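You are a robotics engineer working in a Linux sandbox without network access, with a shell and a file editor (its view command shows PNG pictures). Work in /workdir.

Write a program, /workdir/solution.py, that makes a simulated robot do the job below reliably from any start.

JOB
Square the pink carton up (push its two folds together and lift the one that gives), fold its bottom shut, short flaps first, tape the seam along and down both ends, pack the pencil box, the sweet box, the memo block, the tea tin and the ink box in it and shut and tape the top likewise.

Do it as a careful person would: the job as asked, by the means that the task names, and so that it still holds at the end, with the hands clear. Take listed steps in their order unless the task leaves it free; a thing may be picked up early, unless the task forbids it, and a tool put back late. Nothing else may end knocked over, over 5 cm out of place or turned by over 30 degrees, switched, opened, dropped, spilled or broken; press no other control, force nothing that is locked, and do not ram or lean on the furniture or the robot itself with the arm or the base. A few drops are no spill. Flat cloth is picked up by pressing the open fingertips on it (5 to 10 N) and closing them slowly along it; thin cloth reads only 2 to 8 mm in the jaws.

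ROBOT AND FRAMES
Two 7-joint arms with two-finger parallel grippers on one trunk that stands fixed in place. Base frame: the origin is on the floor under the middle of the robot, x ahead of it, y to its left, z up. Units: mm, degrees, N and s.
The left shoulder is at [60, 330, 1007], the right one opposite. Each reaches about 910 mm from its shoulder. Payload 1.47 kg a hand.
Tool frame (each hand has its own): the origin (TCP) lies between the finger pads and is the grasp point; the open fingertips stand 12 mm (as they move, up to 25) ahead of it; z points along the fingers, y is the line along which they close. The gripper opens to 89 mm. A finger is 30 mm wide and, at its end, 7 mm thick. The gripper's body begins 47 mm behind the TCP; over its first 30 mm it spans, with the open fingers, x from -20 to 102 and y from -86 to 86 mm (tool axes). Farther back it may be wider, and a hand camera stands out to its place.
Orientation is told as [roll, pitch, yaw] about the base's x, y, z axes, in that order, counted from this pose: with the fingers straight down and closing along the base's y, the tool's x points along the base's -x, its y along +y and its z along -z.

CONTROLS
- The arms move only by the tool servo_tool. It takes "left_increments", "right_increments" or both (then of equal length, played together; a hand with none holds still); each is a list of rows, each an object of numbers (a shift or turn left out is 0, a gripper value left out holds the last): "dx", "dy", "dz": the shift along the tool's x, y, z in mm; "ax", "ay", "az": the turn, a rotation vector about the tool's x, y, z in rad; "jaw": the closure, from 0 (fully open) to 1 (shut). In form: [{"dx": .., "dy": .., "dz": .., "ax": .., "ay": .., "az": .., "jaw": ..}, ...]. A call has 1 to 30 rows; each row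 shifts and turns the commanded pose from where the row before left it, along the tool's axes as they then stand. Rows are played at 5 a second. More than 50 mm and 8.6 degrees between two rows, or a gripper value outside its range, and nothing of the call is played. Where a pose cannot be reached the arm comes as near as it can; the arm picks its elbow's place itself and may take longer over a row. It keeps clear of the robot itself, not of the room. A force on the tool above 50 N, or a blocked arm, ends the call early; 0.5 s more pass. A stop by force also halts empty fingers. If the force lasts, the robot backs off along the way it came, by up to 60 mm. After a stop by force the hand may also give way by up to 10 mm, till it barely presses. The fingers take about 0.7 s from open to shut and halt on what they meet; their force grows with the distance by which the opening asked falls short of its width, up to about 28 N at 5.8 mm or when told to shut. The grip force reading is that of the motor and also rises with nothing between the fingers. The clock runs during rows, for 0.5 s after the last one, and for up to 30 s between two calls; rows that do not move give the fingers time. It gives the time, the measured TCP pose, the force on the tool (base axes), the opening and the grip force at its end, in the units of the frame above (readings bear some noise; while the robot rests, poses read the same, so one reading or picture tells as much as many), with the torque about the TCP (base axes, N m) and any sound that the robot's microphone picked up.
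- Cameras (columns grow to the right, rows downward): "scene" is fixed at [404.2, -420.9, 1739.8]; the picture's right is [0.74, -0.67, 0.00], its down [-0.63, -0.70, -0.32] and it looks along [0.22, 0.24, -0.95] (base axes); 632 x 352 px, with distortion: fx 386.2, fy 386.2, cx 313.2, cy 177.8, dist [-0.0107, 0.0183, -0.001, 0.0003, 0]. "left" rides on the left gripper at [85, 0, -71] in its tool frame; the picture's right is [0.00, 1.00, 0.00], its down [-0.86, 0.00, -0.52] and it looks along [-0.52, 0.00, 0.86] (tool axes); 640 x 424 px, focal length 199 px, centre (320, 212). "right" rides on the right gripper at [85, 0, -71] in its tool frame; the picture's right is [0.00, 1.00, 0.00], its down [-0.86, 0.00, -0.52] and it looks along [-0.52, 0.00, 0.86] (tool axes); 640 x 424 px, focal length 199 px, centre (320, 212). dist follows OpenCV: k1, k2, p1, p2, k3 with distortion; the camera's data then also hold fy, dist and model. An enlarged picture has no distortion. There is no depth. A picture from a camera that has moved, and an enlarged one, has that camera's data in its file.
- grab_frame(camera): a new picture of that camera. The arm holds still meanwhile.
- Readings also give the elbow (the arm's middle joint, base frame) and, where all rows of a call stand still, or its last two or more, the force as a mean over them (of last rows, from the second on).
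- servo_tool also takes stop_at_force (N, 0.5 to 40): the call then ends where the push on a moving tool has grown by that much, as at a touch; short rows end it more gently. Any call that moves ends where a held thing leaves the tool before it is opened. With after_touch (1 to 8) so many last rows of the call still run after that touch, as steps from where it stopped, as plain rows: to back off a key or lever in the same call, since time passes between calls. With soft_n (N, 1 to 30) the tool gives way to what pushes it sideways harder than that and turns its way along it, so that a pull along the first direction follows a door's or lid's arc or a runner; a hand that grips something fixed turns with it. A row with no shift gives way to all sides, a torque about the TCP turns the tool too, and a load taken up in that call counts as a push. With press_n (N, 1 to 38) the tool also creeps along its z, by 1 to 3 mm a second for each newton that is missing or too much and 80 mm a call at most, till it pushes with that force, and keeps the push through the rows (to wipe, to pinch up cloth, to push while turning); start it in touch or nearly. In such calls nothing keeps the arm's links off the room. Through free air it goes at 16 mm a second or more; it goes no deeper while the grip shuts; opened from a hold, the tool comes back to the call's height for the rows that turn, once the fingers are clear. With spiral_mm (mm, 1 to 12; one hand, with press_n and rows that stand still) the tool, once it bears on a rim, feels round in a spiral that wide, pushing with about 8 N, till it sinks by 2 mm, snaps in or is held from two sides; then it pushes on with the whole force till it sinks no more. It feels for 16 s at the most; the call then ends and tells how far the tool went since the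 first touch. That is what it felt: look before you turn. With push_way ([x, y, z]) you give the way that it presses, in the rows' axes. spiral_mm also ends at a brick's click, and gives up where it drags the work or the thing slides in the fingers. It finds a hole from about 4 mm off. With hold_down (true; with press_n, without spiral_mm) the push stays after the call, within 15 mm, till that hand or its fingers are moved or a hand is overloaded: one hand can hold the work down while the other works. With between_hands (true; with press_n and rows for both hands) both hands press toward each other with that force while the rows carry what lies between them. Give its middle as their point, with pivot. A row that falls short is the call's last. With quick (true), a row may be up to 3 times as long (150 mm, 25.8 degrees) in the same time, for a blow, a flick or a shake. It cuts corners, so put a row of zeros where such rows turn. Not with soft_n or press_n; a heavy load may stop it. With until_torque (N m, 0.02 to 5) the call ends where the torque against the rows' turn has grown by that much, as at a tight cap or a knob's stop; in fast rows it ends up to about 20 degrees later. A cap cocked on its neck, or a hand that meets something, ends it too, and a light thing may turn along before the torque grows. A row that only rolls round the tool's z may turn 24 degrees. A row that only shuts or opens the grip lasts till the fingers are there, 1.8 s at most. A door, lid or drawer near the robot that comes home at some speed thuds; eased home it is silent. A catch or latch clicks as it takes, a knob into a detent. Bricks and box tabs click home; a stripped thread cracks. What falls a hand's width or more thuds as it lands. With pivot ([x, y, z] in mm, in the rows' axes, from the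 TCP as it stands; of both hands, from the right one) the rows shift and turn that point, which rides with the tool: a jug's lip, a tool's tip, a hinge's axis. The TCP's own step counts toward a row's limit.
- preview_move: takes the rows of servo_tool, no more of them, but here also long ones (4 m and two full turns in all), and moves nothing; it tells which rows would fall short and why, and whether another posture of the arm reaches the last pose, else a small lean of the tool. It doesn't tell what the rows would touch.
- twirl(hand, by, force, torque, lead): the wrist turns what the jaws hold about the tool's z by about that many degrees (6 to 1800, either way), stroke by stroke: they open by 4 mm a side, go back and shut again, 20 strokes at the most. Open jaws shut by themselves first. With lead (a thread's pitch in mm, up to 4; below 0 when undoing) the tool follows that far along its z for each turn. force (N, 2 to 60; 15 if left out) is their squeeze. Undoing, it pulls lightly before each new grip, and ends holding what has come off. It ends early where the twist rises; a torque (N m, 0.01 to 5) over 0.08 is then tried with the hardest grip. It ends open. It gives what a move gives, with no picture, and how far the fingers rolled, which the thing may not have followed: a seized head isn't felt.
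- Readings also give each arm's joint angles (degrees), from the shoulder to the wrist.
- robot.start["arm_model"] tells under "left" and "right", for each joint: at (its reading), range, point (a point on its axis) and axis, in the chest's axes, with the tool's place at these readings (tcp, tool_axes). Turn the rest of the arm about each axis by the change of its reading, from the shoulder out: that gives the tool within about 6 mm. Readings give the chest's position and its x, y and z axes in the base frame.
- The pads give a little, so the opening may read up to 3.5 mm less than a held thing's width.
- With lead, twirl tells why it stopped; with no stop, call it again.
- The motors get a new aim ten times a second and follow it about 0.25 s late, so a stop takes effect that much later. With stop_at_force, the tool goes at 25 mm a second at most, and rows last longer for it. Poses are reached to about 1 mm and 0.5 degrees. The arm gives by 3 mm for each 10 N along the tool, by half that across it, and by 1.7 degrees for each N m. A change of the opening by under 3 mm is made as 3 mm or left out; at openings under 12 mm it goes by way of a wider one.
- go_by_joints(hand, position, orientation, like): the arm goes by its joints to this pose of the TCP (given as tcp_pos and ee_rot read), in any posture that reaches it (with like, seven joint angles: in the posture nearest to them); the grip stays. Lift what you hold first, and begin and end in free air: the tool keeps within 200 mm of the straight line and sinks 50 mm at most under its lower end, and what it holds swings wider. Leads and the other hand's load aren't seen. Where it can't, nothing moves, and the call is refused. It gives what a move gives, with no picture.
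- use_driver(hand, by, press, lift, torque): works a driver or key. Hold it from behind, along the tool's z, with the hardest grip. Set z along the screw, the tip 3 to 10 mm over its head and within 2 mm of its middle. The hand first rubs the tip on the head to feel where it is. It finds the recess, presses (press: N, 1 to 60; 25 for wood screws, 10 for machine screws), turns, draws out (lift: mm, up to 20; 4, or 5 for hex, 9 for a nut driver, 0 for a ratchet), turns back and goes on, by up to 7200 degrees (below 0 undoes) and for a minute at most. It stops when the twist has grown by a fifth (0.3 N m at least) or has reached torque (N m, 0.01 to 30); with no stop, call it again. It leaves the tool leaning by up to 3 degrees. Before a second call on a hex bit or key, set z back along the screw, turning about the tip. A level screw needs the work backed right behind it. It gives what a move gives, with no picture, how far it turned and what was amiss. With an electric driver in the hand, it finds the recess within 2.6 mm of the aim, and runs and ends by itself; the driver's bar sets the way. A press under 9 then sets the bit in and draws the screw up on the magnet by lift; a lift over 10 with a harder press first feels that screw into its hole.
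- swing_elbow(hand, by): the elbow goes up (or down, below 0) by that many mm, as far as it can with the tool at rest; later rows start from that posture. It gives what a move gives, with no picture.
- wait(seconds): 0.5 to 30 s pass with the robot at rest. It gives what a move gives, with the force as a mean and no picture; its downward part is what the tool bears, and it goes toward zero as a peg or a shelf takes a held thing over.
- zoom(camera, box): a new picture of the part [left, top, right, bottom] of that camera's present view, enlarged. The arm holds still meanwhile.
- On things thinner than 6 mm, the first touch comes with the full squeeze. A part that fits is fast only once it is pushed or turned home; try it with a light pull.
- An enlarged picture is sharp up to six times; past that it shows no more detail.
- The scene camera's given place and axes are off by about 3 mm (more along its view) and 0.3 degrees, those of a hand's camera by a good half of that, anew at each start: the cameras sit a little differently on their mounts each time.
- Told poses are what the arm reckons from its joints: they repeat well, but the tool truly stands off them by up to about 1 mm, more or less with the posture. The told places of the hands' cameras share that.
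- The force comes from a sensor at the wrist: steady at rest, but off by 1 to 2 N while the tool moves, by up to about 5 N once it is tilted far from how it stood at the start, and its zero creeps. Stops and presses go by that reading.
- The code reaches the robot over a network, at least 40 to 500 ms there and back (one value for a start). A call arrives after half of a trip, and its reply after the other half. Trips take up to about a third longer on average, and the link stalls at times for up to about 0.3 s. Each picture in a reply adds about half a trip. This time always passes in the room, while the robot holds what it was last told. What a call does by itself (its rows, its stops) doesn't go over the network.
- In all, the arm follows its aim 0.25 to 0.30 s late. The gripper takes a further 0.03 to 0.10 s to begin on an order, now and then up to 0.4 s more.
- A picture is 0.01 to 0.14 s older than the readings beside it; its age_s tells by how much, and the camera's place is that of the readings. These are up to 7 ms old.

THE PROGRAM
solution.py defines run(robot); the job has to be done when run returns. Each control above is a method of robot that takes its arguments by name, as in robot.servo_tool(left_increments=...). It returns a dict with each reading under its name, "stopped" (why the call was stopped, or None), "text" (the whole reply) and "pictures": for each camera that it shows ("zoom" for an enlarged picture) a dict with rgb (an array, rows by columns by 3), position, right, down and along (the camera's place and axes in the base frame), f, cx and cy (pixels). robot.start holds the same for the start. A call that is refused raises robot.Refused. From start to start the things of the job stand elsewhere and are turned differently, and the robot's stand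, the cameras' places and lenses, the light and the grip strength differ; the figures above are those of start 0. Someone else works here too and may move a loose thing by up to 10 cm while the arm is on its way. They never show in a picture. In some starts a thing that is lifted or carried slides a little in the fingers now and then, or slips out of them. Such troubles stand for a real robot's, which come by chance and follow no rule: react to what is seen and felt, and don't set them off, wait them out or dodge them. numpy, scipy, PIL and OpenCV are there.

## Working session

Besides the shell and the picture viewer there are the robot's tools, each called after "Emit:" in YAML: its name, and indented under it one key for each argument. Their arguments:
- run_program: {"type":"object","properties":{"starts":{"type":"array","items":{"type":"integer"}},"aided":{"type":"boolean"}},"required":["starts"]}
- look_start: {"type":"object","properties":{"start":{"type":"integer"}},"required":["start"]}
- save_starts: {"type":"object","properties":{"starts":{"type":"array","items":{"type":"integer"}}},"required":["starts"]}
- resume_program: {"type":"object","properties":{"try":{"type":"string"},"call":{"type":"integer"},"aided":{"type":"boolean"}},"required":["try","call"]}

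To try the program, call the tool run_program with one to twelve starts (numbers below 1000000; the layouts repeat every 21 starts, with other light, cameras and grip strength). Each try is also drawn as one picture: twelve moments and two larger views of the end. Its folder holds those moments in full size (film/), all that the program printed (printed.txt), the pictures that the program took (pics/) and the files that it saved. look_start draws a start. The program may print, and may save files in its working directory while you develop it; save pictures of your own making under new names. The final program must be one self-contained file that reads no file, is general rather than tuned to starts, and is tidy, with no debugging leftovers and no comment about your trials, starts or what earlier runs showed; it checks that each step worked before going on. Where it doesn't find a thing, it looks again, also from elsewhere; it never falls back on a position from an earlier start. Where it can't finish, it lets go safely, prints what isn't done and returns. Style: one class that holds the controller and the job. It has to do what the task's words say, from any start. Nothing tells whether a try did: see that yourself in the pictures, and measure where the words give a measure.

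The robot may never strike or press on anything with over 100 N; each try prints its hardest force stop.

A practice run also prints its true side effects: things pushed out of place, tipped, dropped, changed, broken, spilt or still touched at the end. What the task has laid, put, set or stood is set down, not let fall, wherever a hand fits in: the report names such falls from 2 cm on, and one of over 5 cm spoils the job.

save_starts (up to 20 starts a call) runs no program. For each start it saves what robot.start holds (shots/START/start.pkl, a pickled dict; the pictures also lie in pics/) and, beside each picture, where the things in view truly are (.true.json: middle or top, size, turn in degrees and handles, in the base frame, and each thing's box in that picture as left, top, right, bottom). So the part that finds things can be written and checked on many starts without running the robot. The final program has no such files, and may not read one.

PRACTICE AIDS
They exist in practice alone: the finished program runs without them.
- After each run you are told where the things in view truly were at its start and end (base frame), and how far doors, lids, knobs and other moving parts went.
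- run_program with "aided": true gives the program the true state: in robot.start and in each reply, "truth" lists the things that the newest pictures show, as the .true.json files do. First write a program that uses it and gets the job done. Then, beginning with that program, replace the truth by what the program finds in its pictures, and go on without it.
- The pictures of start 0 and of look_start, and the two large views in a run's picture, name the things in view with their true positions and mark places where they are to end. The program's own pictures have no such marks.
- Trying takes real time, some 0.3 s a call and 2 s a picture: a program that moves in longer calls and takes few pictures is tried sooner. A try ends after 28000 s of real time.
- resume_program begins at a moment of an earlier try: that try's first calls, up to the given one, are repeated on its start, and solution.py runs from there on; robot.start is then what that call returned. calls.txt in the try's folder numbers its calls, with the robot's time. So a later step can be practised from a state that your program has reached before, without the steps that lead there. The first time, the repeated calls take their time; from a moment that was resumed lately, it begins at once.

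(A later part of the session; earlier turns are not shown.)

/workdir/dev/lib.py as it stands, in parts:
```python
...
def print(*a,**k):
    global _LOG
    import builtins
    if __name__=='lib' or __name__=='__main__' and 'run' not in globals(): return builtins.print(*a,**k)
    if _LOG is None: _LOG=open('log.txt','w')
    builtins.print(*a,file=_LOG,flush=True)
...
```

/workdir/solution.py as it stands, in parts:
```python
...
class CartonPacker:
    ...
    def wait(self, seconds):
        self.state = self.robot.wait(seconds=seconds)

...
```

```bash
cd /workdir; sed -n 478,900p src/job.py
```

```text
                     for hand in SIDE}, step=10)
        self.wait(6)
        self.move(**{hand: [pose(hand, angle) for angle in (-65, -50, -35)] + [pose(hand, -35, 0, 130)]
                     for hand in SIDE}, step=15)
        self.require(self.look_at_box(ON_BOTTOM, 0, -SPLAY)[1::2].max() < -28, "a long flap stands up")

    # ------------------------------------------------------------------ taping

    @staticmethod
    def gun_grip(frame, origin, grip):
        """The hand's pose on the handle of a gun that has these axes and origin."""
        return origin + frame @ vec(grip[0], 0, grip[1]), frame @ leaning(X, grip[2], X)

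    def gun_axes(self, lean):
        """The gun's axes over the seam, its handle leaning toward the robot's end."""
        travel = -heading(self.yaw)
        head, side = -Z * cos(lean) - travel * sin(lean), np.cross(Z, travel)
        return np.column_stack([head, np.cross(side, head), side])

    def roller_at(self, point, lean):
        """The hand's pose that puts the roller at a point."""
        frame = self.gun_axes(lean)
        return self.gun_grip(frame, point - frame @ ROLLER, self.grip)

    def lying_grip(self, middle, yaw):
        return self.gun_grip(turned(Z, yaw), middle + GUN_HEIGHT * Z, self.grip)

    def gun_swing(self, middle, yaw):
        """The hand's way from the lying gun to the upright one; the heavy head stays low."""
        lying = middle + turned(Z, yaw) @ ROLLER + (GUN_HEIGHT + 20) * Z, turned(Z, yaw)
        upright = GUN_SPOT + vec(0, 40, 45), self.gun_axes(3)
        way = [between(lying, upright, share) for share in np.linspace(0, 1, 7)]
        return [self.gun_grip(frame, roller - frame @ ROLLER, self.grip) for roller, frame in way]

    def slide_gun(self, hub):
        """Slide the tape gun by its roll, whose top is at `hub`, to free room."""
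        for tilt, way in product((0, 25, 45), map(heading, range(0, 360, 30))):
            start, goal = (tip_at(point, leaning(way, tilt, way), -16 * (tilt > 0), 80)
                           for point in (hub, vec(*GUN_SPOT[:2], hub[2])))
            path = [raised(start, 100), start, goal]
            if self.clear_of_carton(path, 0) and self.best_posture("right", path, wide=False)[0] > 10:
                return self.drag("right", start, goal, 80)
        raise RuntimeError("the tape gun is out of reach")

    def lead_gun(self, path, width=22):
        """Grip a part of the gun, so wide, at the first pose, lead it through the others and let go."""
        self.prepare("right", [raised(path[0], 100), *path], plain=True)
        self.move(right=[raised(path[0], 100) + (width + 33,), raised(path[0], 50)], step=45)
        if not self.move(right=path[0], step=5, touch=6) and abs(self.jaws("right", 0) - width) < 8:
            self.move(right=path[1:], step=14, turn=6)
        self.jaws("right", width + 33)
        clear = drawn_back(self.aim["right"], 60)
        self.move(right=[clear, raised(clear, 50)], step=15)

    def lay_gun_down(self, middle, yaw):
        """Grip the roll of a gun that stands on its edge, and tip it over in free room."""
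        along = heading(yaw)
        for sense, lean in product((1, -1), (0, 20, 35)):
            axes, way = leaning(along, lean, -along), heading(yaw - 90 * sense)
            turns = [turned(along, sense * angle) for angle in (0, 25, 50)]
            path = [(middle + 131 * along + 88 * Z, axes)]
            path += [(GUN_SPOT - 30 * way + turn @ (88 * Z - 27 * way), turn @ axes) for turn in turns]
            if self.best_posture("right", [raised(path[0], 100), *path], wide=False)[0] > 10:
                return self.lead_gun(path, 55)
        raise RuntimeError("the tape gun is out of reach")

    def drag_gun(self, middle, yaw, side, goal, goal_yaw):
        """Slide the lying gun to a goal by its handle, and turn it in free room on the way."""
        turning = [(GUN_SPOT - 120 * heading(angle), angle)
                   for angle in yaw + wrap(goal_yaw - yaw) * np.linspace(0, 1, 7)]
        places = [(middle, yaw), *turning, (goal, goal_yaw)]
        for camera in (1, -1):
            path = [(place + 15 * heading(angle) + GUN_HEIGHT * Z, tool_axes(-Z, camera * heading(angle)))
                    for place, angle in places]
            if self.clear_of_carton(path[:1], 0) and self.best_posture("right", path, wide=False)[0] > 0:
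                return self.lead_gun(path)
        self.slide_gun(middle + turned(Z, yaw) @ (HUB * (1, side, 1)) + GUN_HEIGHT * Z)

    def turn_gun_over(self, middle, yaw):
        """Turn the gun end over end: it rises with the hand, and pivots in the fingers going down."""
        way = heading(yaw)
        self.lead_gun([(middle + ahead * way + height * Z, leaning(way, lean, way))
                       for ahead, height, lean in SOMERSAULT])

    def find_handy_gun(self):
        """Find the tape gun; if it has fallen, first bring it back to where it was taken from."""
        def lies_at(goal, goal_yaw):
            return np.linalg.norm(middle - goal) < 45 and abs(wrap(yaw - goal_yaw)) < 13

        crosswise = GUN_SPOT - 130 * heading(72), 72
        for _ in range(8):
            middle, yaw, side = self.find_gun()
            goal = (self.gun_home or (middle, yaw)) if side > 0 else crosswise
            if side == 0:
                self.lay_gun_down(middle, yaw)
            elif not lies_at(*goal):
                self.drag_gun(middle, yaw, side, *goal)
            elif side < 0:
                self.turn_gun_over(middle, yaw)
            else:
                self.gun_home = None
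                return middle, yaw
        raise RuntimeError("the tape gun does not lie handy")

    def take_gun(self, after):
        """Grip the tape gun, in a posture that also suits the poses `after` it, and stand it up."""
        for _ in range(4):
            found = self.find_handy_gun()
            for _ in range(3):
                above = raised(self.lying_grip(*found), 140)
                self.prepare("right", [above, raised(above, -140), *self.gun_swing(*found), *after])
                self.move(right=above, step=45)
                self.settle("right")
                expected, found = found, self.sight_gun(*found)
                if found is None or np.linalg.norm(found[0] - expected[0]) < 25:
                    break
            if found is None:
                continue
            grip = self.lying_grip(*found)
            self.move(right=[raised(grip, 70) + (49,), raised(grip, 55)])
            if not self.move(right=grip, step=5, touch=6) and 17 < self.jaws("right", 0) < 27:
                seen = self.sight_grip()
                if seen is not None and (np.abs(seen - GUN_GRIP) < (10, 14, 7)).all():
                    self.load["right"], self.gun_home = "tape gun", found
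                    self.grip_error = seen - GUN_GRIP
                    self.move(right=self.gun_swing(*found), step=22)
                    return
            self.jaws("right", 49)
            self.move(right=raised(grip, 140))
        raise RuntimeError("the tape gun could not be taken")

    def check_grip(self):
        """Follow the gun as it slides in the fingers; it must still be held well."""
        seen = self.sight_grip()
        self.require(seen is not None, "the tape gun is not seen in the hand")
        self.grip = seen - self.grip_error
        self.require((np.abs(self.grip - GUN_GRIP) < (14, 8, 7)).all(), "the tape gun has slid")

    def return_gun(self):
        with suppress(RuntimeError):
            self.check_grip()
        self.move(right=self.gun_swing(*self.gun_home)[::-1], step=25)
        grip = self.lying_grip(*self.gun_home)
        self.move(right=raised(grip, -4), step=3, touch=5)
        self.require(not self.lost("right"), "a held thing slipped out")
        self.let_go("right", 49)
        self.gun_home, self.grip = None, GUN_GRIP
        self.move(right=[raised(grip, 60), raised(grip, 200)])

    def seam(self, level, k, height, across=0.0):
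        """A point by its place along the seam toward the robot, over the top, and to the left."""
        return (self.centre - k * heading(self.yaw) + across * heading(self.yaw + 90)
                + (level + LONG_HINGE + 1.5 + height) * Z)

    def seam_corners(self, level):
        """The right hand's poses at the corners of the roller's way."""
        end = HALF_LONG + 1.5 + ROLLER_RADIUS
        return [self.roller_at(self.seam(level, k, height), lean)
                for k, height, lean in ((-end, -55, 3), (-end, 12, 3), (end, 12, 55), (end, -55, 55))]

    def tilt_offset(self, point):
        """By how much the empty right hand's force reading changes between the gun's two leans."""
        poses, forces = [self.roller_at(point, lean) for lean in (3, 55)], []
        self.prepare("right", poses)
        for pose in poses:
            self.move(right=pose, step=45)
            forces.append(self.force("right"))
        return forces[1] - forces[0]

    def roller_force(self, lean):
        """The force on the roller: the reading less that of the gun in free air."""
        upright, offset = self.gun_tare
        force = self.force("right") - upright - offset * (lean - 3) / 52
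        self.require(np.linalg.norm(force) < 18 and 17 < self.opening("right") < 28,
                     "the tape gun is caught")
        return force

    def press_roller(self, point, lean, normal, push, learn=True):
        """Bring the roller to a point of a surface, and learn from the force where that lies."""
        frame = self.gun_axes(lean)
        give = frame @ (GUN_GIVE * (normal @ frame))
        self.move(right=self.roller_at(point + self.drift - push * give, lean), step=4, turn=2)
        force = self.roller_force(lean)
        excess = max(force @ normal, np.linalg.norm(force) - 2) - push
        if learn and (excess > 0 or self.opening("right") < 24):
            self.drift = self.drift + normal * (normal @ give) * np.clip(0.9 * excess, -3, 4)
        return push + excess

    def meet_surface(self, point, lean, normal, push, tolerance=1.3):
        for _ in range(12):
            if abs(self.press_roller(point, lean, normal, push) - push) < tolerance:
                return
        raise RuntimeError("the roller does not bear on the carton")

    def run_tape(self, level):
        """With the gun, run tape up the far end, along the seam and down the near end, and cut it."""
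        along, end = heading(self.yaw), HALF_LONG + 1.5 + ROLLER_RADIUS
        place = partial(self.seam, level)

        def gun(k, height, lean, across=0.0):
            return self.roller_at(place(k, height, across) + self.drift, lean)

        def hold(height, opening=62):
            """The left fingers astride the seam, one on each long flap."""
            return tip_at(place(50, height), leaning(heading(self.yaw - 30), 35, Z), -16, 62) + (opening,)

        def anchor(height, across=58):
            """The left fingers beside the tape's way."""
            return tip_at(place(10, height, across), leaning(heading(self.yaw - 90), 55, Z), -16, 62)

        self.drift = np.zeros(3)
        offset = self.tilt_offset(place(-60, 40, -260))
        self.prepare("left", [hold(130)[:2], hold(0)[:2], anchor(50, 90), anchor(0)])
        self.move(left=[hold(130, 80), hold(75, 80)])
        self.close_in(left=hold(44, 80))
        self.move(left=[hold(30, 75), hold(15, 66), hold(0), hold(-13)], step=5)
        self.require(self.force("left")[2] > 8, "the long flaps were missed")

        self.take_gun(self.seam_corners(level))
        self.check_grip()
        self.move(left=hold(-13), right=[gun(-end - 22, -55, 3, -170), gun(-end - 22, -55, 3),
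                                         gun(-end - 10, -55, 3)])
        self.check_grip()
        self.gun_tare = self.force("right"), offset
        self.drift = 5 * along
        self.meet_surface(place(-end, -55), 3, along, WALL_PUSH)
        for height in (-42, -29, -16, -4):
            self.press_roller(place(-end, height), 3, along, WALL_PUSH)
        self.move(right=[gun(11 - end, 7.5, 3), gun(18 - end, 7.5, 3)], step=2)
        for k in (-100, -92, -80, -65):
            self.press_roller(place(k, ROLLER_RADIUS), 3, Z, TOP_PUSH)

        # The tape holds the flaps by now, and the left hand makes way.
        self.move(left=[hold(30), anchor(50, 90), anchor(15)], step=20)
        self.move(left=anchor(-12), step=3)
        self.meet_surface(place(-65, ROLLER_RADIUS), 3, Z, TOP_PUSH)
        for k, lean in zip(np.linspace(-50, 96, 11), np.linspace(8, 55, 11)):
            self.press_roller(place(k, ROLLER_RADIUS), lean, Z, TOP_PUSH)
        while self.press_roller(place(k, ROLLER_RADIUS), 55, Z, TOP_PUSH, learn=False) > 2.5:
            self.require(k < end + 15, "the roller did not pass the near edge")
            k += 2
        self.drift = self.drift - along * (k + 10 - end)
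        # The slanting gun would wedge itself on the edge if it went on under too much force.
        for height in (-6, -11, -17, -24):
            self.meet_surface(place(end, height), 55, -along, WALL_PUSH, 2.0)
        for height in (-34, -44, -55):
            self.press_roller(place(end, height), 55, -along, WALL_PUSH)
        # Tilting the gun up brings the blade to the wall.
        self.move(right=gun(end - 5, -52, 35), turn=2)
        self.move(right=gun(end + 8, -52, 30), step=3, turn=2)
        self.move(right=[gun(end + 40, -50, 30), gun(end + 30, -30, 25, -170), gun(0, -40, 3, -260)])
        self.return_gun()
        self.move(left=[anchor(10), anchor(80, 120)], step=15)

    def tape(self, level):
        if self.attempt and self.is_taped(level):
            return
        self.grip = GUN_GRIP
        if (not self.stands_at(SEAM_SPOT, SEAM_YAW)
                or self.best_posture("right", self.seam_corners(level))[0] < -20):
            height = max(level, ON_BOTTOM + 28)
            self.roll_over(self.centre + height * Z, SEAM_SPOT + height * Z,
                           (self.yaw + 90, SEAM_YAW + 90), HALF_WIDE + 1.5, (-40, -40), height + 24)
            self.centre, self.yaw = SEAM_SPOT, SEAM_YAW
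            self.look_again()
        self.go_to_rest(["left"])
        self.run_tape(level)
        self.go_to_rest()
        self.require(self.is_taped(level), "the tape does not lie as it should")

    # ----------------------------------------------------------------- packing

    def in_carton(self, u, v, height=0.0):
        return self.centre + turned(Z, self.yaw) @ vec(u, v, height)

    def pack(self, name):
        """Put a good in its place; if that is taken time and again, on what lies in the middle."""
        place, hand_place, side, _ = PACKING[name]
        self.swing_to(PACKING_SPOT, 0.0, ON_BOTTOM)
        self.go_to_rest(["right"])
        way = self.in_carton(*side) - self.centre
        offset = np.subtract(hand_place, place[:2]) @ side

        def after(grasp):
            pose = self.grasp_pose(name, self.in_carton(*place), grasp._replace(way=way))
            over = raised(pose, 178 - place[2])
            return [(over[0] + (200 - hand_place[1]) * heading(self.yaw + 90), over[1]), over, pose]

        if self.attempt:
            self.survey_goods()
        for _ in range(4):
            if name in self.packed:
                return
            height = max(self.size[name][2] - 26, 20 * abs(side[1]) - place[2])
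            if grasp := self.choose_grasp(name, after, (0,), offset, height):
                break
            self.park(name, self.spots_at_hand(name))
        self.require(grasp, f"the {name} cannot be gripped from above")
        self.pick(name, grasp, after)
        beside, over, pose = after(grasp)
        self.move(left=[raised(self.aim["left"], 60), beside, over], step=30)
        self.confirm_carton()
        self.move(left=raised(pose, 130 - place[2]), step=16)
        early, room = self.lower(pose), 12
        if early > room and self.attempt > 1:
            pose = pose[0] - place[0] * heading(self.yaw), pose[1]
            self.move(left=[raised(self.aim["left"], 60), raised(pose, 130 - place[2])], step=16)
            early, room = self.lower(pose), 97 - place[2] - self.size[name][2]
        self.require(early <= room, "something is in the way")
        self.let_go("left", self.size[name][1] + 7)
        self.packed.append(name)
        self.move(left=[raised(self.aim["left"], 80), over, beside], step=20)

    def push_aside(self, name):
        """Slide a packed good along the floor with the shut fingers, while the carton is held."""
        place, hand_place, side, push = PACKING[name]
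        way, camera = (unit(self.in_carton(*step) - self.centre) for step in (push, side))
        face = self.in_carton(*hand_place, place[2] + 11) - way * self.size[name][1] / 2
        end = np.linalg.norm(push) - 12

        def finger(forward, lift):
            # Across the carton, the hand has to lean away from the walls.
            lean = np.interp(forward, (-25, 0, end), (-23, 0, 10)) if push[1] else 0
            return tip_at(face + forward * way + lift * Z, leaning(way, lean, camera), opening=0)

        self.take_flap(self.pinch_pose(ON_BOTTOM, self.in_carton(-1.2 * push[0], 0), self.yaw))
        over = finger(0, 165)
        self.prepare("left", [over, finger(-18, 0), finger(end, 0)])
        self.move(left=over + (0,))
        for back in (18, 25):
            self.move(left=finger(-back, 85), step=15)
            if not self.move(left=finger(-back, 0), step=4, touch=3):
                self.move(left=[finger(0, 0), finger(end, 0)], step=6, touch=8)
                self.move(left=(self.aim["left"][0] - 6 * way, self.aim["left"][1]))
                break
        arrived = np.linalg.norm(self.aim["left"][0] - finger(end, 0)[0]) < 18
        self.move(left=[raised(self.aim["left"], 80), over], step=20)
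        self.leave_flap()
        self.look_again()
        # The next goods can be stacked on one that will not move.
        self.require(arrived or self.attempt > 2, f"the {name} did not slide all the way")

    # ----------------------------------------------------------------- the job

    def steps_of_job(self):
        def shut(end, level, splay):
            return [(f"fold the {end}'s short flaps", partial(self.fold_short_flaps, level, splay)),
                    (f"fold the {end}'s long flaps", partial(self.fold_long_flaps, level, splay)),
                    (f"tape the {end}", partial(self.tape, level))]

        def stow(name):
            steps = [(f"pack the {name}", partial(self.pack, name)),
                     (f"push the {name} aside", partial(self.push_aside, name))]
            return steps if PACKING[name][3] else steps[:1]

        return [("check the cameras", self.calibrate),
                ("move the goods aside", self.clear_table),
                ("open the carton", self.open_tube),
                ("square the carton up", self.square_up),
                ("stand it bottom up", self.stand_bottom_up),
                *shut("bottom", ON_FLAPS, 0),
                ("tip it on one end", self.tip_on_end),
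                ("stand it upright", self.stand_upright),
                ("bend the long top flaps out", self.splay_long_flaps),
                *[step for name in GOODS for step in stow(name)],
                *shut("top", ON_BOTTOM, SPLAY)]

    def back_off(self, hand):
        """Lift a hand clear from wherever it is, and draw it to its own side of the table."""
        position, axes = self.pose(hand)
        if self.lost(hand) and self.load[hand] in GOODS:
            self.goods[self.load[hand]] = vec(*position[:2], TABLE), bearing(axes[:, 0])
        if self.load[hand] is None or self.lost(hand):
            position = position + 45 * (Z if self.force(hand)[2] > 3 else -axes[:, 2])
            self.let_go(hand, self.opening(hand) + 12)
        elif self.load[hand] == "tape gun":
            frame = axes @ leaning(X, self.grip[2], X).T
            roller = position + frame @ (ROLLER - self.grip[0] * X)
            position = position + 15 * unit((roller - self.centre) * (1, 1, 0))
        height = max(position[2] + 60, TABLE + 280)
        for point in (position, vec(*position[:2], height), vec(570, 255 * SIDE[hand] - 75, height)):
            with suppress(RuntimeError):
                self.move(**{hand: (point, axes)}, step=20, slack=80)

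    def empty_hands(self):
        """Get clear, stand a held good on a free spot, and put the tape gun back."""
        for hand in SIDE:
            self.back_off(hand)
        if name := self.load["left"]:
            spots = [self.goods[name][0]] + self.spots_at_hand(name)
            free = self.free_spots(name, spots) or spots
            self.stand_at(free[self.attempt // 2 % len(free)], sag=45)
        if self.load["right"]:
            self.return_gun()
        elif self.gun_home and self.attempt < ATTEMPTS - 2:
            self.find_handy_gun()
        self.go_to_rest()

    def persist(self, name, step):
        """Run a step, which checks its own result, and begin it anew after a mishap."""
        for attempt in range(ATTEMPTS):
            self.attempt = attempt
            try:
                if attempt:
                    self.empty_hands()
                    if self.look_again:
                        self.look_again()
                step()
                return True
            except self.troubles as trouble:
                print(f"Attempt {attempt + 1} to {name} failed: {trouble}")
        return False

    def give_up(self):
        """Leave nothing in the hands; what cannot be put back is set down where it is held."""
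        with suppress(*self.troubles):
            self.empty_hands()
        for hand in SIDE:
            if self.load[hand]:
                position, axes = self.pose(hand)
                with suppress(*self.troubles):
                    self.move(**{hand: (vec(*position[:2], TABLE), axes)}, step=10, touch=4)
                    self.let_go(hand, OPEN)
```

```bash
cd /workdir; cat src/head.py; cat dev/b.sh; cat dev/over.py
```

```text
"""Square up the pink carton, tape its bottom, pack five goods and tape its top.

Lengths are in mm and angles in degrees.  A pose is (TCP position, tool axes as
columns); a waypoint is a pose, with the wanted opening as an optional third item.
"""
import re
from collections import namedtuple
from contextlib import suppress
from functools import partial
from itertools import combinations, compress, product

import cv2
import numpy as np
from scipy.ndimage import map_coordinates, uniform_filter1d
from scipy.optimize import least_squares
from scipy.spatial.transform import Rotation

X, Y, Z = np.eye(3)
SIDE = {"left": 1, "right": -1}
LEVEL_TOOL = np.diag([-1.0, 1.0, -1.0])     # tool axes at roll = pitch = yaw = 0
OPEN = 88.7
HAND_CAMERA = np.array([85.0, 0.0, -71.0])
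TABLE = 740.0
ATTEMPTS = 10

# The carton, between the middles of its boards.
HALF_LONG, HALF_WIDE, FLAP = 106.5, 77.0, 74.0
SHORT_HINGE, LONG_HINGE = 47.0, 51.0        # from the middle of the walls
ON_FLAPS, ON_BOTTOM = 126.0, 52.5           # height of that middle over the table
LEFT_FOLD, RIGHT_FOLD = -105.0, 251.7       # lying flat, from the middle of the front wall

# Where the work is done: both arms reach all round the carton there.
FLAT_SPOT = np.array([630.0, -36.0, TABLE])
BOX_SPOT = np.array([608.0, -48.0, TABLE])
SEAM_SPOT = np.array([630.0, -48.0, TABLE])
PACKING_SPOT = np.array([598.0, -30.0, TABLE])
GUN_SPOT = np.array([625.0, -440.0, TABLE])
GOODS_AREA = np.array([[x, y, TABLE] for x in (480, 920) for y in (-200, 500)])
SEAM_YAW = -15.0
SPLAY = 48.0

GOODS = {"pencil box": (125, 40, 22), "sweet box": (78, 42, 26), "memo block": (52, 52, 30),
         "tea tin": (54, 54, 38), "ink box": (42, 42, 40)}
PALE_GOODS = ("pencil box", "sweet box", "memo block")

# Where the goods wait: x and the distance from the table's left edge, and the same for
# a table too narrow for two rows.
PARKING = {"pencil box": ((728, 45), (728, 45)), "sweet box": ((548, 45), (548, 45)),
           "memo block": ((626, 45), (626, 45)), "tea tin": ((715, 130), (832, 45)),
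           "ink box": ((560, 130), (893, 45))}

# In the carton's axes: where a good is set down, the hand's place then, the side that has
# room for its camera, and how far the good is pushed afterwards.  The hand only fits in
# near the middle, and the tall goods have to stay clear of the arcs of the short flaps.
PACKING = {
    "pencil box": ((-8, 0, 7.5), (-14, 0), (1, 0), (0, -48)),
    "sweet box": ((-25, 30, 7.5), (-25, 36), (0, -1), (-49, 0)),
    "memo block": ((24, 38, 7.5), (24, 36), (0, -1), (50, 0)),
    "tea tin": ((-2, 37, 3.5), (-2, 36), (0, -1), None),
    "ink box": ((-2, -44, 29.5), (-2, -38), (0, 1), None),
}

# Points on the outside of a hand, in its own axes.
HAND = np.array([[0, 45, 13], [0, -45, 13], [0, 80, -40], [0, -80, -40]]
                + [[110, 0, -60], [110, 0, -93], [-58, 0, -78]]
                + [[x, y, z] for x in (-40, 40) for y in (-45, 45) for z in (-60, -130, -200)])

# Colours in the plane of log(red / green) and log(blue / green), seen from the table's
# colour: direction, its tolerance, and the least and the greatest distance.
COLOURS = {"tape gun": (133, 22, 0.35, 3), "ink box": (62, 18, 0.28, 2), "tea tin": (6, 12, 0.27, 3),
           "memo block": (198, 28, 0.12, 1), "pencil box": (-89, 23, 0.16, 3)}

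# The tape gun lying on its side: x along the handle to the head, z up, from the handle's middle.
GUN_HEIGHT = 29.0
GUN_SLANT = 42.0
GUN_GRIP = np.array([40.0, 4.0, GUN_SLANT])  # the TCP's x and z, and the hand's slant
HUB, HUB_RADIUS = np.array([130.5, 26.0, 25.0]), 35.5
ROLLER = np.array([234.0, -35.0, 0.0])
ROLLER_RADIUS = 12.0
GUN_GIVE = np.array([0.5, 1.7, 1.7])         # mm that the roller gives for each N
WALL_PUSH, TOP_PUSH = 6.5, 8.0              # N; tape only sticks under a firm roller

# The hand's way when it turns the gun over: from the handle's middle, height, and lean.
SOMERSAULT = ((-30, 31, 55), (0, 170, 25), (30, 268, -5), (30, 295, -35), (30, 290, -62), (40, 268, -62),
              (93, 243, -62), (130, 215, -60), (165, 175, -48), (192, 122, -35), (205, 37, -15))


# The camera's side of the hand, its lean that way, and the fingertips' place: from the good's
# middle toward that side, and over its bottom.
Grasp = namedtuple("Grasp", "way tilt offset height")


def vec(*items):
    return np.array(items, float)


def sin(angle):
    return np.sin(np.radians(angle))


def cos(angle):
    return np.cos(np.radians(angle))


def unit(v):
    return np.asarray(v, float) / np.linalg.norm(v)


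def heading(angle):
    return vec(cos(angle), sin(angle), 0)


def bearing(v):
    return np.degrees(np.arctan2(v[1], v[0]))


def wrap(angle, period=360):
    return (angle + period / 2) % period - period / 2


def turned(axis, angle):
    return Rotation.from_rotvec(unit(axis) * np.radians(angle)).as_matrix()


def tool_axes(z, x):
    """Axes with the fingers along z and the camera's side as near to x as can be."""
    z = unit(z)
    x = unit(x - z * (x @ z))
    return np.column_stack([x, np.cross(z, x), z])


def leaning(way, angle, camera):
    """Axes of a hand that points down and, by that angle, along a level way."""
    return tool_axes(-Z * cos(angle) + way * sin(angle), camera)


def tip_at(point, axes, edge=0.0, opening=30.0):
    """The pose that puts the fingertips, or their edge at tool x = edge, at a point."""
    swing = (opening / 2 - 8.2) / 55
    ahead = 25.5 - 55 * (1 - np.sqrt(1 - swing ** 2))
    return point - axes @ vec(edge, 0, ahead), axes


def raised(pose, by):
    return pose[0] + by * Z, pose[1]


def drawn_back(pose, by):
    return pose[0] - by * pose[1][:, 2], pose[1]


def between(start, end, share):
    twist = Rotation.from_matrix(start[1].T @ end[1]).as_rotvec()
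    axes = start[1] @ Rotation.from_rotvec(twist * share).as_matrix()
    return start[0] + (end[0] - start[0]) * share, axes


def steps(start, end, step, turn):
    """How many equal steps lead from one pose to another."""
    angle = np.degrees(Rotation.from_matrix(start[1].T @ end[1]).magnitude())
    return max(1, int(np.ceil(max(np.linalg.norm(end[0] - start[0]) / step, angle / turn))))


def project(picture, points):
    """The pixels of points, counted so that a pixel's middle is a whole number."""
    seen = (points - picture["position"]) @ np.column_stack(
        [picture["right"], picture["down"], picture["along"]])
    flat = seen[..., :2] / np.maximum(seen[..., 2:], 10)
    return picture["f"] * flat + vec(picture["cx"], picture["cy"]) - 0.5


def rays(picture, pixels):
    flat = (pixels + 0.5 - vec(picture["cx"], picture["cy"])) / picture["f"]
    ways = flat @ np.array([picture["right"], picture["down"]]) + picture["along"]
    return ways / np.linalg.norm(ways, axis=-1, keepdims=True)


def on_plane(picture, pixels, height):
    """The points at a height that these pixels show."""
    ways = rays(picture, pixels)
    return picture["position"] + ways * ((height - picture["position"][2])
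                                         / np.minimum(ways[..., 2:], -1e-3))


def prism(ring, rise):
    """The four-cornered side panels of a prism over a ring of points."""
    ahead = np.roll(ring, 1, axis=0)
    return np.stack([ring, ahead, ahead + rise, ring + rise], axis=1)


def oblong(length, width):
    return np.array([[1, 1, 0], [-1, 1, 0], [-1, -1, 0], [1, -1, 0]]) * vec(length, width, 0) / 2


def circle(radius):
    return radius * np.array([heading(angle) for angle in range(0, 360, 15)])


def solid(ring, height):
    """The panels of an upright solid, with a fan of them for its top."""
    top = ring + height * Z
    fan = np.stack([top, np.roll(top, 1, axis=0)] + 2 * [top * 0 + top.mean(axis=0)], axis=1)
    return np.concatenate([prism(ring, height * Z), fan])


def placed(panels, x, y, yaw):
    return panels @ turned(Z, yaw).T + vec(x, y, TABLE)


#!/bin/bash
# b.sh 'CFG dict'  -> development build;  b.sh final -> final build
cd /workdir
if [ "$1" = final ]; then cat src/head.py src/ctl.py src/see.py src/job.py src/tail.py > solution.py
else { cat src/head.py src/ctl.py src/see.py src/job.py; cat dev/model.py dev/over.py; [ -n "$2" ] && cat dev/$2; echo "CFG = dict($1)"; } > solution.py; fi
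python3 -m py_compile solution.py


# ======================================================== development overlay
import inspect, pickle, sys, time, traceback
LOG = open("log.txt", "w", buffering=1)
JOINTS = open("joints.txt", "w", buffering=1)
def log(*a): print(*a, file=LOG)
def r0(v): return [int(round(x)) for x in v]
SKIP = {"move", "play", "call", "jaws", "wait", "jump", "grab", "snap", "<lambda>", "<dictcomp>", "<listcomp>"}

class Spy:
    def __init__(s, robot):
        s.r, s.n, s.start, s.Refused, s.truth, s.quiet = robot, CFG.get("call", 0), dict(robot.start), robot.Refused, {}, False
        s.start.setdefault("arm_model", MODEL)
        s.note(robot.start)
        if "call" in CFG: s.start["pictures"] = {c: s.grab_frame(camera=c)["pictures"][c] for c in ("scene", "left", "right")}
    def note(s, out):
        for t in out.get("truth") or []: s.truth[t["name"]] = t
    def __getattr__(s, name):
        f = getattr(s.r, name)
        def call(**kw):
            fr = inspect.currentframe().f_back
            while fr.f_code.co_name in SKIP: fr = fr.f_back
            where = f"{fr.f_code.co_name}:{fr.f_lineno}"
            try: out = f(**kw)
            except s.Refused as e:
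                log("REFUSED", where, name, str(e)[:300]); s.n += 1; raise
            s.n += 1; s.note(out)
            if name in ("servo_tool", "wait", "go_by_joints"):
                txt = out["text"]; extra = ""
                for line in txt.split("\n"):
                    if re.search("heard|out of reach|short|near|itself", line): extra += " | " + line.strip().replace("hand out of reach, approached as far as the arm can", "OOR")[:110]
                print(s.n, where, r0(out["left_joint angles"]), r0(out["right_joint angles"]), r0(out["left_tcp_pos"]), r0(out["right_tcp_pos"]), file=JOINTS)
                hands = "".join(k[0].upper() for k in kw if k.endswith("increments")) or kw.get("hand", "w")[0]
                log(f"{s.n} t{out['t']:.0f} {where} {hands} L{r0(out['left_wrist_force'])} R{r0(out['right_wrist_force'])} w{out['left_grip_width']:.0f}/{out['right_grip_width']:.0f}"
                    + (" STOP " + re.sub("stopped in |the force on the tool changed by as much.*", "", out["stopped"])[:70] if out["stopped"] else "") + extra)
            return out
        return call

class Dev(CartonPacker):
    def __init__(s, robot):
        super().__init__(Spy(robot)); s.k = 0; s.truth = s.robot.truth
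    def snap(s, name, cams=("scene", "left", "right"), at=None, half=230):
        s.k += 1; pics = {}
        for cam in cams:
            out = s.robot.grab_frame(camera=cam); pics[cam] = out["pictures"][cam]
        if at is not None:
            p = pics.get("scene") or s.scenecam
            d = at - np.array(p["position"]); z = d @ np.array(p["along"])
            u, v, h = p["cx"] + p["f"] * (d @ np.array(p["right"])) / z, p["cy"] + p["f"] * (d @ np.array(p["down"])) / z, p["f"] * half / z
            box = [int(max(0, u - h * 1.3)), int(max(0, v - h)), int(min(631, u + h * 1.3)), int(min(351, v + h))]
            pics["zoom"] = s.robot.zoom(camera="scene", box=box)["pictures"]["zoom"]
        if "scene" in pics: s.scenecam = pics["scene"]
        tag = f"{s.k:02d}{name}"
        for cam, p in pics.items():
            if cam != "scene" or at is None: cv2.imwrite(f"{tag}_{cam[0]}.png", p["rgb"][..., ::-1])
        meta = {c: {k: v for k, v in p.items() if k != "rgb"} for c, p in pics.items()}
        pickle.dump(dict(cams=meta, truth=dict(s.truth), centre=s.centre, yaw=s.yaw, goods=dict(s.goods),
                         poses={h: s.pose(h) for h in SIDE}), open(tag + ".pkl", "wb"))
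        log("  >", tag, s.brief())
    def brief(s):
        T = s.truth; o = ""
        if "pink carton" in T:
            t = T["pink carton"]; o += f"front{r0(t['centre'])} yaw{t['yaw']:.0f} tilt{t['tilt']:.0f} "
        if "pink carton inside" in T: o += f"in{r0(T['pink carton inside']['top'])} "
        if "pink carton left wall" in T: o += f"tube{T['pink carton left wall']['now']:.0f} "
        for end in ("bottom", "top"):
            o += end[0].upper() + "[" + " ".join(f"{w[0]}{T[n]['now']:.0f}" for w in ("left", "right", "front", "back") if (n := f"pink carton {w} {end} flap") in T) + "] "
        return o
    def peek(s, name): s.snap(name, ("scene",), at=s.centre + 90 * Z)

    def mount_error(s, pictures):
        s.k += 1; pickle.dump(pictures, open(f"cal{s.k}.pkl", "wb"))
        e = super().mount_error(pictures); log("  mount", np.round(e, 2)); return e
    def view(s, camera, points, margin=40):
        p = super().view(camera, points, margin); s.k += 1
        fr = inspect.currentframe().f_back
        while fr.f_code.co_name in ("pink_sight", "fit_carton", "<listcomp>"): fr = fr.f_back
        tag = f"v{s.k:03d}_{fr.f_code.co_name}_{camera[0]}"; s.tag = tag
        cv2.imwrite(tag + ".png", p["rgb"][..., ::-1])
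        args = {k: v for k, v in fr.f_locals.items() if k in ("name", "level", "short", "long", "middle", "yaw", "angle")}
        pickle.dump(dict(cam={k: p[k] for k in ("position", "right", "down", "along", "f", "cx", "cy")}, truth=dict(s.truth), args=args,
                         shape=s.shape, centre=s.centre, yaw=s.yaw, poses={h: s.pose(h) for h in SIDE}, goods=dict(s.goods), edge=s.table_edge, packed=list(s.packed)), open(tag + ".pkl", "wb"))
        return p

class Checked(Dev):
    """Runs on the real vision, and logs its error where the truth is given."""
    def good_error(s, name):
        if name not in s.goods: return name[:3] + " MISSED"
        o = f"{name[:3]}{r0(s.goods[name][0][:2])}{s.goods[name][1]:.0f}" + "!side" * (s.size[name] != GOODS[name])
        if name in s.truth:
            t = s.truth[name]; e = s.goods[name][0][:2] - t["centre"][:2]
            o += f" e{r0(e)}{wrap(s.goods[name][1] - t['yaw'], 90) * (name != 'tea tin'):.0f}" + f" tilt{t['tilt']}" * (t["tilt"] > 5)
        return o
    def survey_goods(s):
        try: super().survey_goods()
        finally: log("  >", s.tag, "edge", s.table_edge, *[s.good_error(name) for name in GOODS if name not in s.packed])
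    def sight_good(s, name, *a):
        seen = super().sight_good(name, *a); log("  >", s.tag, s.good_error(name), "" if seen else "MISSED"); return seen
    def front(s):
        t = s.truth["pink carton"]; return vec(*t["centre"][:2], TABLE), t["yaw"]
    def fit(s, *a):
        got = super().fit(*a); s.agreement = got[1]; return got
    def find_flat(s):
        super().find_flat(); o = ""
        if "pink carton" in s.truth: m, y = s.front(); o = f"e{r0((s.centre - m)[:2])}{s.yaw - y:.1f}"
        log("  >", s.tag, r0(s.centre[:2]), round(s.yaw), o)
    def look_at_tube(s, *a):
        super().look_at_tube(*a); o = ""
        if "pink carton" in s.truth: m, y = s.front(); o = f"e{r0((s.centre - m)[:2])}{s.yaw - y:.1f} {s.angle - s.truth['pink carton left wall']['now']:.1f}"
        log("  >", s.tag, r0(s.centre[:2]), round(s.yaw), "tube", round(s.angle), o, f"q{s.agreement:.2f}")
    def look_at_end(s):
        super().look_at_end(); log("  >", s.tag, r0(s.centre[:2]), round(s.yaw), s.brief()[:50], f"q{s.agreement:.2f}")
    def still_there(s):
        got = super().still_there()
        if not got: log("  >", s.tag, "MOVED", s.brief())
        return got
    def look_at_box(s, *a):
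        got = super().look_at_box(*a); o = ""
        if "pink carton" in s.truth:
            front, y = s.front(); yaw = s.yaw + wrap(y - s.yaw, 180); n = heading(yaw + 90); c = front + HALF_WIDE * n * np.sign(n @ (s.centre - front))
            o = f"e{r0((s.centre - c)[:2])}{s.yaw - yaw:.1f} " + s.brief()[s.brief().find("B["):]
        log("  >", s.tag, r0(s.centre[:2]), round(s.yaw), r0(got), o, f"q{s.agreement:.2f}")
        if s.packed and s.truth:
            T = s.truth; log("    in:", *[f"{n[:3]}{r0((T[n]['centre'] - s.centre) @ turned(Z, s.yaw))}{wrap(T[n]['yaw'] - s.yaw, 180):.0f}" + f"tilt{T[n]['tilt']:.0f}" * (T[n]["tilt"] > 3) for n in s.packed if n in T])
        return got
    def persist(s, name, step):
        i = [n for n, _ in s.steps_of_job()].index(name)
        if not CFG.get("from", 0) <= i <= CFG.get("to", 99): return True
        log(f"== STAGE {i} {name} after call {s.robot.n} centre {r0(s.centre[:2])} yaw {s.yaw:.0f}")
        def logged():
            try: step()
            except Exception:
                log("  at", *[f"{f.name}:{f.lineno}" for f in traceback.extract_tb(sys.exc_info()[2])[1:-1]])
                if s.attempt < 3: s.snap("fail", at=s.centre + 90 * Z)
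                raise
        return super().persist(name, logged)
    def gun_seen(s, p):
        got = super().gun_seen(p); t = s.truth.get("blue tape gun")
        log("  >", s.tag, got and (r0(got[0][:2]), round(got[1]), got[2]), got and t and f"e{r0(got[0][:2] - t['handles'][0][:2])}{got[1] - t['yaw']:.1f}"); return got
    def sight_grip(s):
        got = super().sight_grip(); t = s.truth.get("blue tape gun"); o = ""
        if t:
            p, R = s.pose("right"); G = R @ leaning(X, GUN_SLANT, X).T; g = vec(40, 0, 4)
            o = f"true handle {r0(G.T @ (t['handles'][0] - p) + g)} centre {r0(G.T @ (t['centre'] - p) + g - vec(94, 17.5, 0))}"
        log("  >", s.tag, None if got is None else np.round(got, 1), o); return got
    def press_roller(s, point, lean, normal, push, learn=True):
        f = super().press_roller(point, lean, normal, push, learn); a = heading(s.yaw)
        log(f"     k{-(point - s.centre) @ a:.0f} z{point[2]:.0f} lean{lean:.0f} f{f:.1f} drift {-s.drift @ a:.1f} {s.drift[2]:.1f} w{s.opening('right'):.1f}"); return f
    def tape_runs(s, *a):
        got = super().tape_runs(*a); log("  >", s.tag, "tape", got); return got

_print = print
def print(*a, **k):
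    if "file" not in k: _print("  !!", *a, file=LOG)
    _print(*a, **k)

def run(robot):
    d = Checked(robot)
    try:
        if "setup" in CFG: CFG["setup"](d)
        d.work()
        d.watch(d.sides()); d.snap("end", at=d.centre + 90 * Z)
        log("== END")
    except Exception as e:
        log(traceback.format_exc()[-900:]); print("CRASHED", repr(e))
```

```bash
cd /workdir
cat > dev/nop.py <<'EOF'
def run(robot):
    out = robot.wait(seconds=0.5)
    print(out["t"], out["left_tcp_pos"], out["left_grip_width"], out["left_wrist_force"], out["right_tcp_pos"])
EOF
cp dev/nop.py solution.py; awk '{printf "%s:%s:%s ", $1,$2,substr($4,1,2)} END {print ""}' runs/073_start1033/calls.txt | fold -w 4000 | head -1 | cut -c1-2200; cat dev/tl.py
```

```text
1:5.1:go 2:10.1:go 3:10.2:zo 4:14.9:se 5:16.1:wa 6:16.2:zo 7:16.3:zo 8:18.8:se 9:20.0:wa 10:20.1:zo 11:20.2:zo 12:21.8:se 13:23.0:wa 14:23.1:zo 15:23.2:zo 16:25.6:se 17:26.8:wa 18:26.9:zo 19:27.0:zo 20:27.8:zo 21:27.9:zo 22:31.1:go 23:33.8:go 24:33.9:zo 25:34.1:zo 26:38.2:se 27:38.4:zo 28:39.9:se 29:42.3:se 30:44.0:se 31:46.2:se 32:49.5:se 33:50.5:se 34:51.8:se 35:53.5:se 36:53.6:zo 37:55.5:se 38:57.9:se 39:59.6:se 40:63.2:se 41:66.4:se 42:67.4:se 43:68.8:se 44:71.6:se 45:71.7:zo 46:73.8:se 47:76.2:se 48:77.7:se 49:82.1:se 50:85.2:se 51:86.2:se 52:87.4:se 53:90.2:se 54:90.3:zo 55:91.8:se 56:94.2:se 57:96.0:se 58:99.6:se 59:102.9:se 60:103.9:se 61:105.8:se 62:107.4:se 63:110.6:se 64:113.0:go 65:116.3:se 66:116.4:zo 67:119.2:se 68:122.3:se 69:124.1:se 70:127.8:se 71:131.0:se 72:132.0:se 73:133.2:se 74:134.4:se 75:137.3:go 76:137.3:zo 77:141.8:se 78:144.2:se 79:148.1:se 80:149.7:se 81:150.9:se 82:153.0:go 83:153.1:zo 84:156.9:se 85:159.2:se 86:160.6:se 87:162.2:se 88:163.4:se 89:165.5:go 90:165.6:zo 91:167.8:se 92:167.8:zo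 93:168.0:zo 94:168.1:zo 95:171.4:se 96:172.7:se 97:172.8:zo 98:174.8:se 99:176.8:se 100:183.4:se 101:184.6:se 102:190.2:se 103:197.8:wa 104:203.2:se 105:206.0:se 106:207.9:se 107:208.0:zo 108:208.2:zo 109:208.3:zo 110:211.4:se 111:217.9:go 112:222.3:se 113:226.3:se 114:226.4:zo 115:228.1:se 116:228.9:se 117:235.5:se 118:239.5:se 119:248.1:wa 120:254.6:se 121:255.8:se 122:260.6:se 123:263.0:se 124:268.6:go 125:271.4:se 126:271.5:zo 127:271.6:zo 128:271.8:zo 129:274.4:se 130:278.8:go 131:281.7:se 132:287.1:go 133:290.7:se 134:294.8:se 135:294.9:zo 136:297.5:se 137:304.1:se 138:305.1:se 139:306.5:se 140:307.3:se 141:309.1:se 142:314.0:se 143:314.1:zo 144:314.3:zo 145:314.6:zo 146:316.3:se 147:319.9:se 148:320.0:zo 149:327.1:se 150:334.6:wa 151:337.3:se 152:338.7:se 153:338.7:zo 154:338.9:zo 155:339.0:zo 156:341.9:go 157:344.1:se 158:347.1:se 159:347.2:zo 160:348.5:se 161:353.7:se 162:354.9:se 163:356.5:se 164:360.7:se 165:360.8:zo 166:360.9:zo 167:361.1:zo 168:363.0:se 169:366.4:se 170:366.5:zo 171:370.9:se 172:372.5:se 173:377.0:wa 174:380.0:se 175:382.2:se 176:382.3:zo 177:382.5:zo 178:382.6:zo 179:385.0:go 180:386.4:se 181:388.6:se 182:394.6:se 1
# tl.py RUN lo hi: calls between two pictures
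import json,glob,os,sys
d='/workdir/runs/'+sys.argv[1]; lo,hi=int(sys.argv[2]),int(sys.argv[3])
calls=[l.split() for l in open(d+'/calls.txt') if l[0].isdigit()]
zs=sorted(int(os.path.basename(f).split('_')[0]) for f in glob.glob(d+'/pics/*_zoom.png'))
m=dict(zip([i for i,c in enumerate(calls) if c[3]=='zoom'],zs)); out=[]
i0=[i for i in m if m[i]>=lo][0]; i1=[i for i in m if m[i]<=hi][-1]
for i in range(i0,i1+1): out.append(f"[{m[i]}@{calls[i][0]}]" if i in m else f"{calls[i][3][:2]}{float(calls[i][1])-float(calls[i-1][1]):.1f}")
print(' '.join(out))
```

Emit:
resume_program:
  try: "073_start1033"
  call: 106
  aided: true

```text
start 1033: the program ran to its end; ended at 209 s after 1 calls; force stops 0; side effects: none; picture: runs/074_start1033/film.png
truly, at the start (base frame, mm): pink carton middle [612.0, -244.0, 742.0], turned -73.0 degrees; pencil box middle [815.0, 47.0, 751.0], turned 132.0 degrees; pink carton inside top [569.0, -257.0, 818.0], turned -73.0 degrees; sweet box middle [548.0, -63.0, 753.0], turned 64.0 degrees; memo block middle [565.0, 42.0, 755.0], turned -56.0 degrees; tea tin middle [656.0, -22.0, 759.0], turned 12.0 degrees; ink box middle [602.0, 139.0, 760.0], turned 81.0 degrees; pink carton left bottom flap middle [522.0, -239.0, 748.0], turned to 0.0 degrees (shut 90.0, open 0.0); pink carton front bottom flap middle [527.0, -269.0, 742.0], turned to 0.0 degrees (shut 90.0, open 0.0); pink carton left wall middle [603.0, -215.0, 748.0], turned to 2.0 degrees (shut 90.0, open 0.0); pink carton back bottom flap middle [570.0, -413.0, 751.0], turned to 0.0 degrees (shut 90.0, open 0.0); pink carton back wall middle [655.0, -387.0, 751.0], turned to 178.0 degrees (shut 90.0, open 0.0); pink carton left top flap middle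 [685.0, -191.0, 748.0], turned to 0.0 degrees (shut 90.0, open 0.0); pink carton front top flap middle [697.0, -218.0, 742.0], turned to 0.0 degrees (shut 90.0, open 0.0)
truly, at the end (base frame, mm): pink carton middle [630.0, -34.0, 742.0], turned -90.0 degrees; pencil box middle [727.0, 306.0, 751.0], turned -180.0 degrees; pink carton inside top [585.0, -35.0, 818.0], turned -90.0 degrees; sweet box middle [547.0, 308.0, 753.0], turned 0.0 degrees; memo block middle [628.0, 307.0, 755.0], turned -90.0 degrees; tea tin middle [715.0, 222.0, 759.0], turned -9.0 degrees; ink box middle [560.0, 223.0, 760.0], turned 90.0 degrees; pink carton back wall middle [631.0, -165.0, 819.0], turned to 150.7 degrees (shut 90.0, open 0.0); pink carton back bottom flap middle [542.0, -166.0, 819.0], turned to 0.0 degrees (shut 90.0, open 0.0); pink carton back top flap middle [720.0, -164.0, 819.0], turned to 0.0 degrees (shut 90.0, open 0.0); pink carton right wall middle [631.0, -206.0, 779.0], turned to 29.3 degrees (shut 90.0, open 0.0); pink carton right bottom flap middle [546.0, -206.0, 779.0], turned to -0.0 degrees (shut 90.0, open 0.0); pink carton right top flap middle [716.0, -205.0, 779.0], turned to -0.0 degrees (shut 90.0, open 0.0); pink carton left wall middle [630.0, 6.0, 782.0], turned to 29.3 degrees (shut 90.0, open 0.0); pink carton left bottom flap middle [545.0, 6.0, 782.0], turned to 0.0 degrees (shut 90.0, open 0.0); pink carton left top flap middle [715.0, 7.0, 782.0], turned to 0.0 degrees (shut 90.0, open 0.0)
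truly, parts that move: pink carton left bottom flap turns from 90 (shut) to 0 (open) degrees: 0 at the start, 0 to 0 on the way, 0 at the end; pink carton front bottom flap turns from 90 (shut) to 0 (open) degrees: 0 at the start, 0 to 0 on the way, 0 at the end; pink carton left wall turns from 90 (shut) to 0 (open) degrees: 2 at the start, 2 to 92 on the way, 29.3 at the end; pink carton back bottom flap turns from 90 (shut) to 0 (open) degrees: 0 at the start, 0 to 0 on the way, 0 at the end; pink carton back wall turns from 90 (shut) to 0 (open) degrees: 178 at the start, 88 to 178 on the way, 150.7 at the end; pink carton left top flap turns from 90 (shut) to 0 (open) degrees: 0 at the start, 0 to 0 on the way, 0 at the end; pink carton front top flap turns from 90 (shut) to 0 (open) degrees: 0 at the start, 0 to 0 on the way, 0 at the end; pink carton back top flap turns from 90 (shut) to 0 (open) degrees: 0 at the start, 0 to 0 on the way, 0 at the end
209.0 [609.9, 215.8, 1109.6] 88.8 [0.4, -0.1, 0.8] [609.5, -283.8, 1109.3]
```

```bash
cd /workdir; awk '$1>=290 && $1<=720 {printf "%s:%d%s ", $1,$2,substr($4,1,1)} END {print ""}' runs/073_start1033/calls.txt | sed 's/s / /g' | cut -c1-4200
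```

```text
290:614 291:615 292:617 293:619 294:624 295:624z 296:624z 297:625z 298:627 299:629 300:629z 301:633 302:640w 303:643 304:645 305:645z 306:645z 307:645z 308:648g 309:652 310:655 311:655z 312:656 313:659 314:660 315:662 316:666 317:666z 318:666z 319:666z 320:668g 321:672 322:672z 323:674 324:677 325:678 326:682 327:682z 328:684 329:690 330:692 331:693 332:697 333:701 334:704 335:704z 336:705 337:707 338:709 339:714 340:717 341:717 342:720 343:721 344:723 345:726 346:726z 347:726z 348:727z 349:729g 350:732 351:732z 352:734 353:737 354:739 355:744 356:744z 357:745 358:752 359:753 360:754 361:758 362:763 363:766 364:766z 365:768 366:770 367:771 368:777 369:778 370:783 371:786 372:787 373:790 374:791 375:793 376:798 377:798z 378:799z 379:799z 380:801g 381:807 382:807z 383:809 384:811 385:813 386:817 387:817z 388:818 389:825 390:826 391:827 392:831 393:835 394:838 395:838z 396:840 397:842 398:843 399:848 400:851 401:852 402:855 403:856 404:857 405:863 406:863z 407:863z 408:864z 409:866g 410:868 411:872g 412:874 413:875z 414:876 415:879 416:880 417:884 418:884z 419:885 420:891 421:893 422:894 423:899 424:900 425:902 426:908g 427:911 428:911z 429:913 430:916 431:917 432:921 433:921z 434:923 435:929 436:930 437:934 438:936 439:938g 440:940 441:946g 442:949 443:953 444:953z 445:954 446:960 447:961 448:962 449:963 450:967 451:971g 452:974 453:974z 454:974z 455:974z 456:976 457:980 458:980z 459:987 460:995w 461:998 462:1000 463:1000z 464:1000z 465:1000z 466:1003g 467:1005 468:1007g 469:1010 470:1013 471:1013z 472:1015 473:1020 474:1021 475:1023 476:1026 477:1026z 478:1026z 479:1027z 480:1029 481:1033 482:1033z 483:1040 484:1042 485:1047w 486:1050 487:1051 488:1051z 489:1051z 490:1052z 491:1054g 492:1056 493:1058g 494:1061 495:1064 496:1065 497:1069g 498:1073 499:1075 500:1075z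 501:1078 502:1082 503:1082z 504:1084 505:1090g 506:1093 507:1093z 508:1096 509:1098 510:1100 511:1100z 512:1106 513:1106z 514:1109 515:1109z 516:1111 517:1112 518:1112 519:1114 520:1115 521:1117 522:1118 523:1121 524:1121 525:1123 526:1124 527:1126 528:1127 529:1130 530:1133 531:1134 532:1134 533:1137 534:1139 535:1141 536:1143 537:1146 538:1148 539:1150 540:1152 541:1154 542:1157 543:1159 544:1160 545:1160 546:1161 547:1162 548:1163 549:1164 550:1165 551:1165 552:1166 553:1167 554:1168 555:1169 556:1170 557:1171 558:1172 559:1173 560:1174 561:1177 562:1178 563:1181 564:1181z 565:1188 566:1189 567:1190 568:1192 569:1194 570:1195 571:1196 572:1198 573:1202 574:1204 575:1204z 576:1207 577:1210 578:1213 579:1215 580:1217 581:1217z 582:1220 583:1223 584:1224 585:1227 586:1229 587:1229z 588:1231 589:1234 590:1235 591:1237 592:1239 593:1239z 594:1241 595:1244 596:1245 597:1246 598:1249 599:1249z 600:1252 601:1255 602:1256 603:1258 604:1260 605:1261z 606:1264 607:1266 608:1268 609:1269 610:1271 611:1272z 612:1274 613:1279g 614:1282 615:1285 616:1286 617:1287 618:1289 619:1289z 620:1292 621:1295 622:1296 623:1297 624:1298 625:1300 626:1301 627:1302 628:1303 629:1304 630:1305 631:1307 632:1310 633:1310z 634:1313 635:1316 636:1317 637:1319 638:1321 639:1321z 640:1323 641:1326 642:1327 643:1329 644:1331 645:1331z 646:1333 647:1336 648:1337 649:1339 650:1341 651:1341z 652:1343 653:1346 654:1347 655:1349 656:1351 657:1351z 658:1354 659:1357 660:1358 661:1360 662:1362 663:1362z 664:1365 665:1367 666:1368 667:1370 668:1372 669:1372z 670:1374 671:1377 672:1378 673:1380 674:1382 675:1383z 676:1386 677:1388 678:1389 679:1391 680:1392 681:1393 682:1395 683:1396 684:1397 685:1398 686:1400 687:1402 688:1404 689:1404z 690:1408 691:1410 692:1411 693:1413 694:1415 695:1415z 696:1417 697:1420 698:1421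 699:1423 700:1425 701:1425z 702:1428 703:1431 704:1432 705:1435 706:1437 707:1437z 708:1439 709:1442 710:1443 711:1445 712:1447 713:1447z 714:1449 715:1452 716:1453 717:1455 718:1457 719:1457z 720:1459 
```

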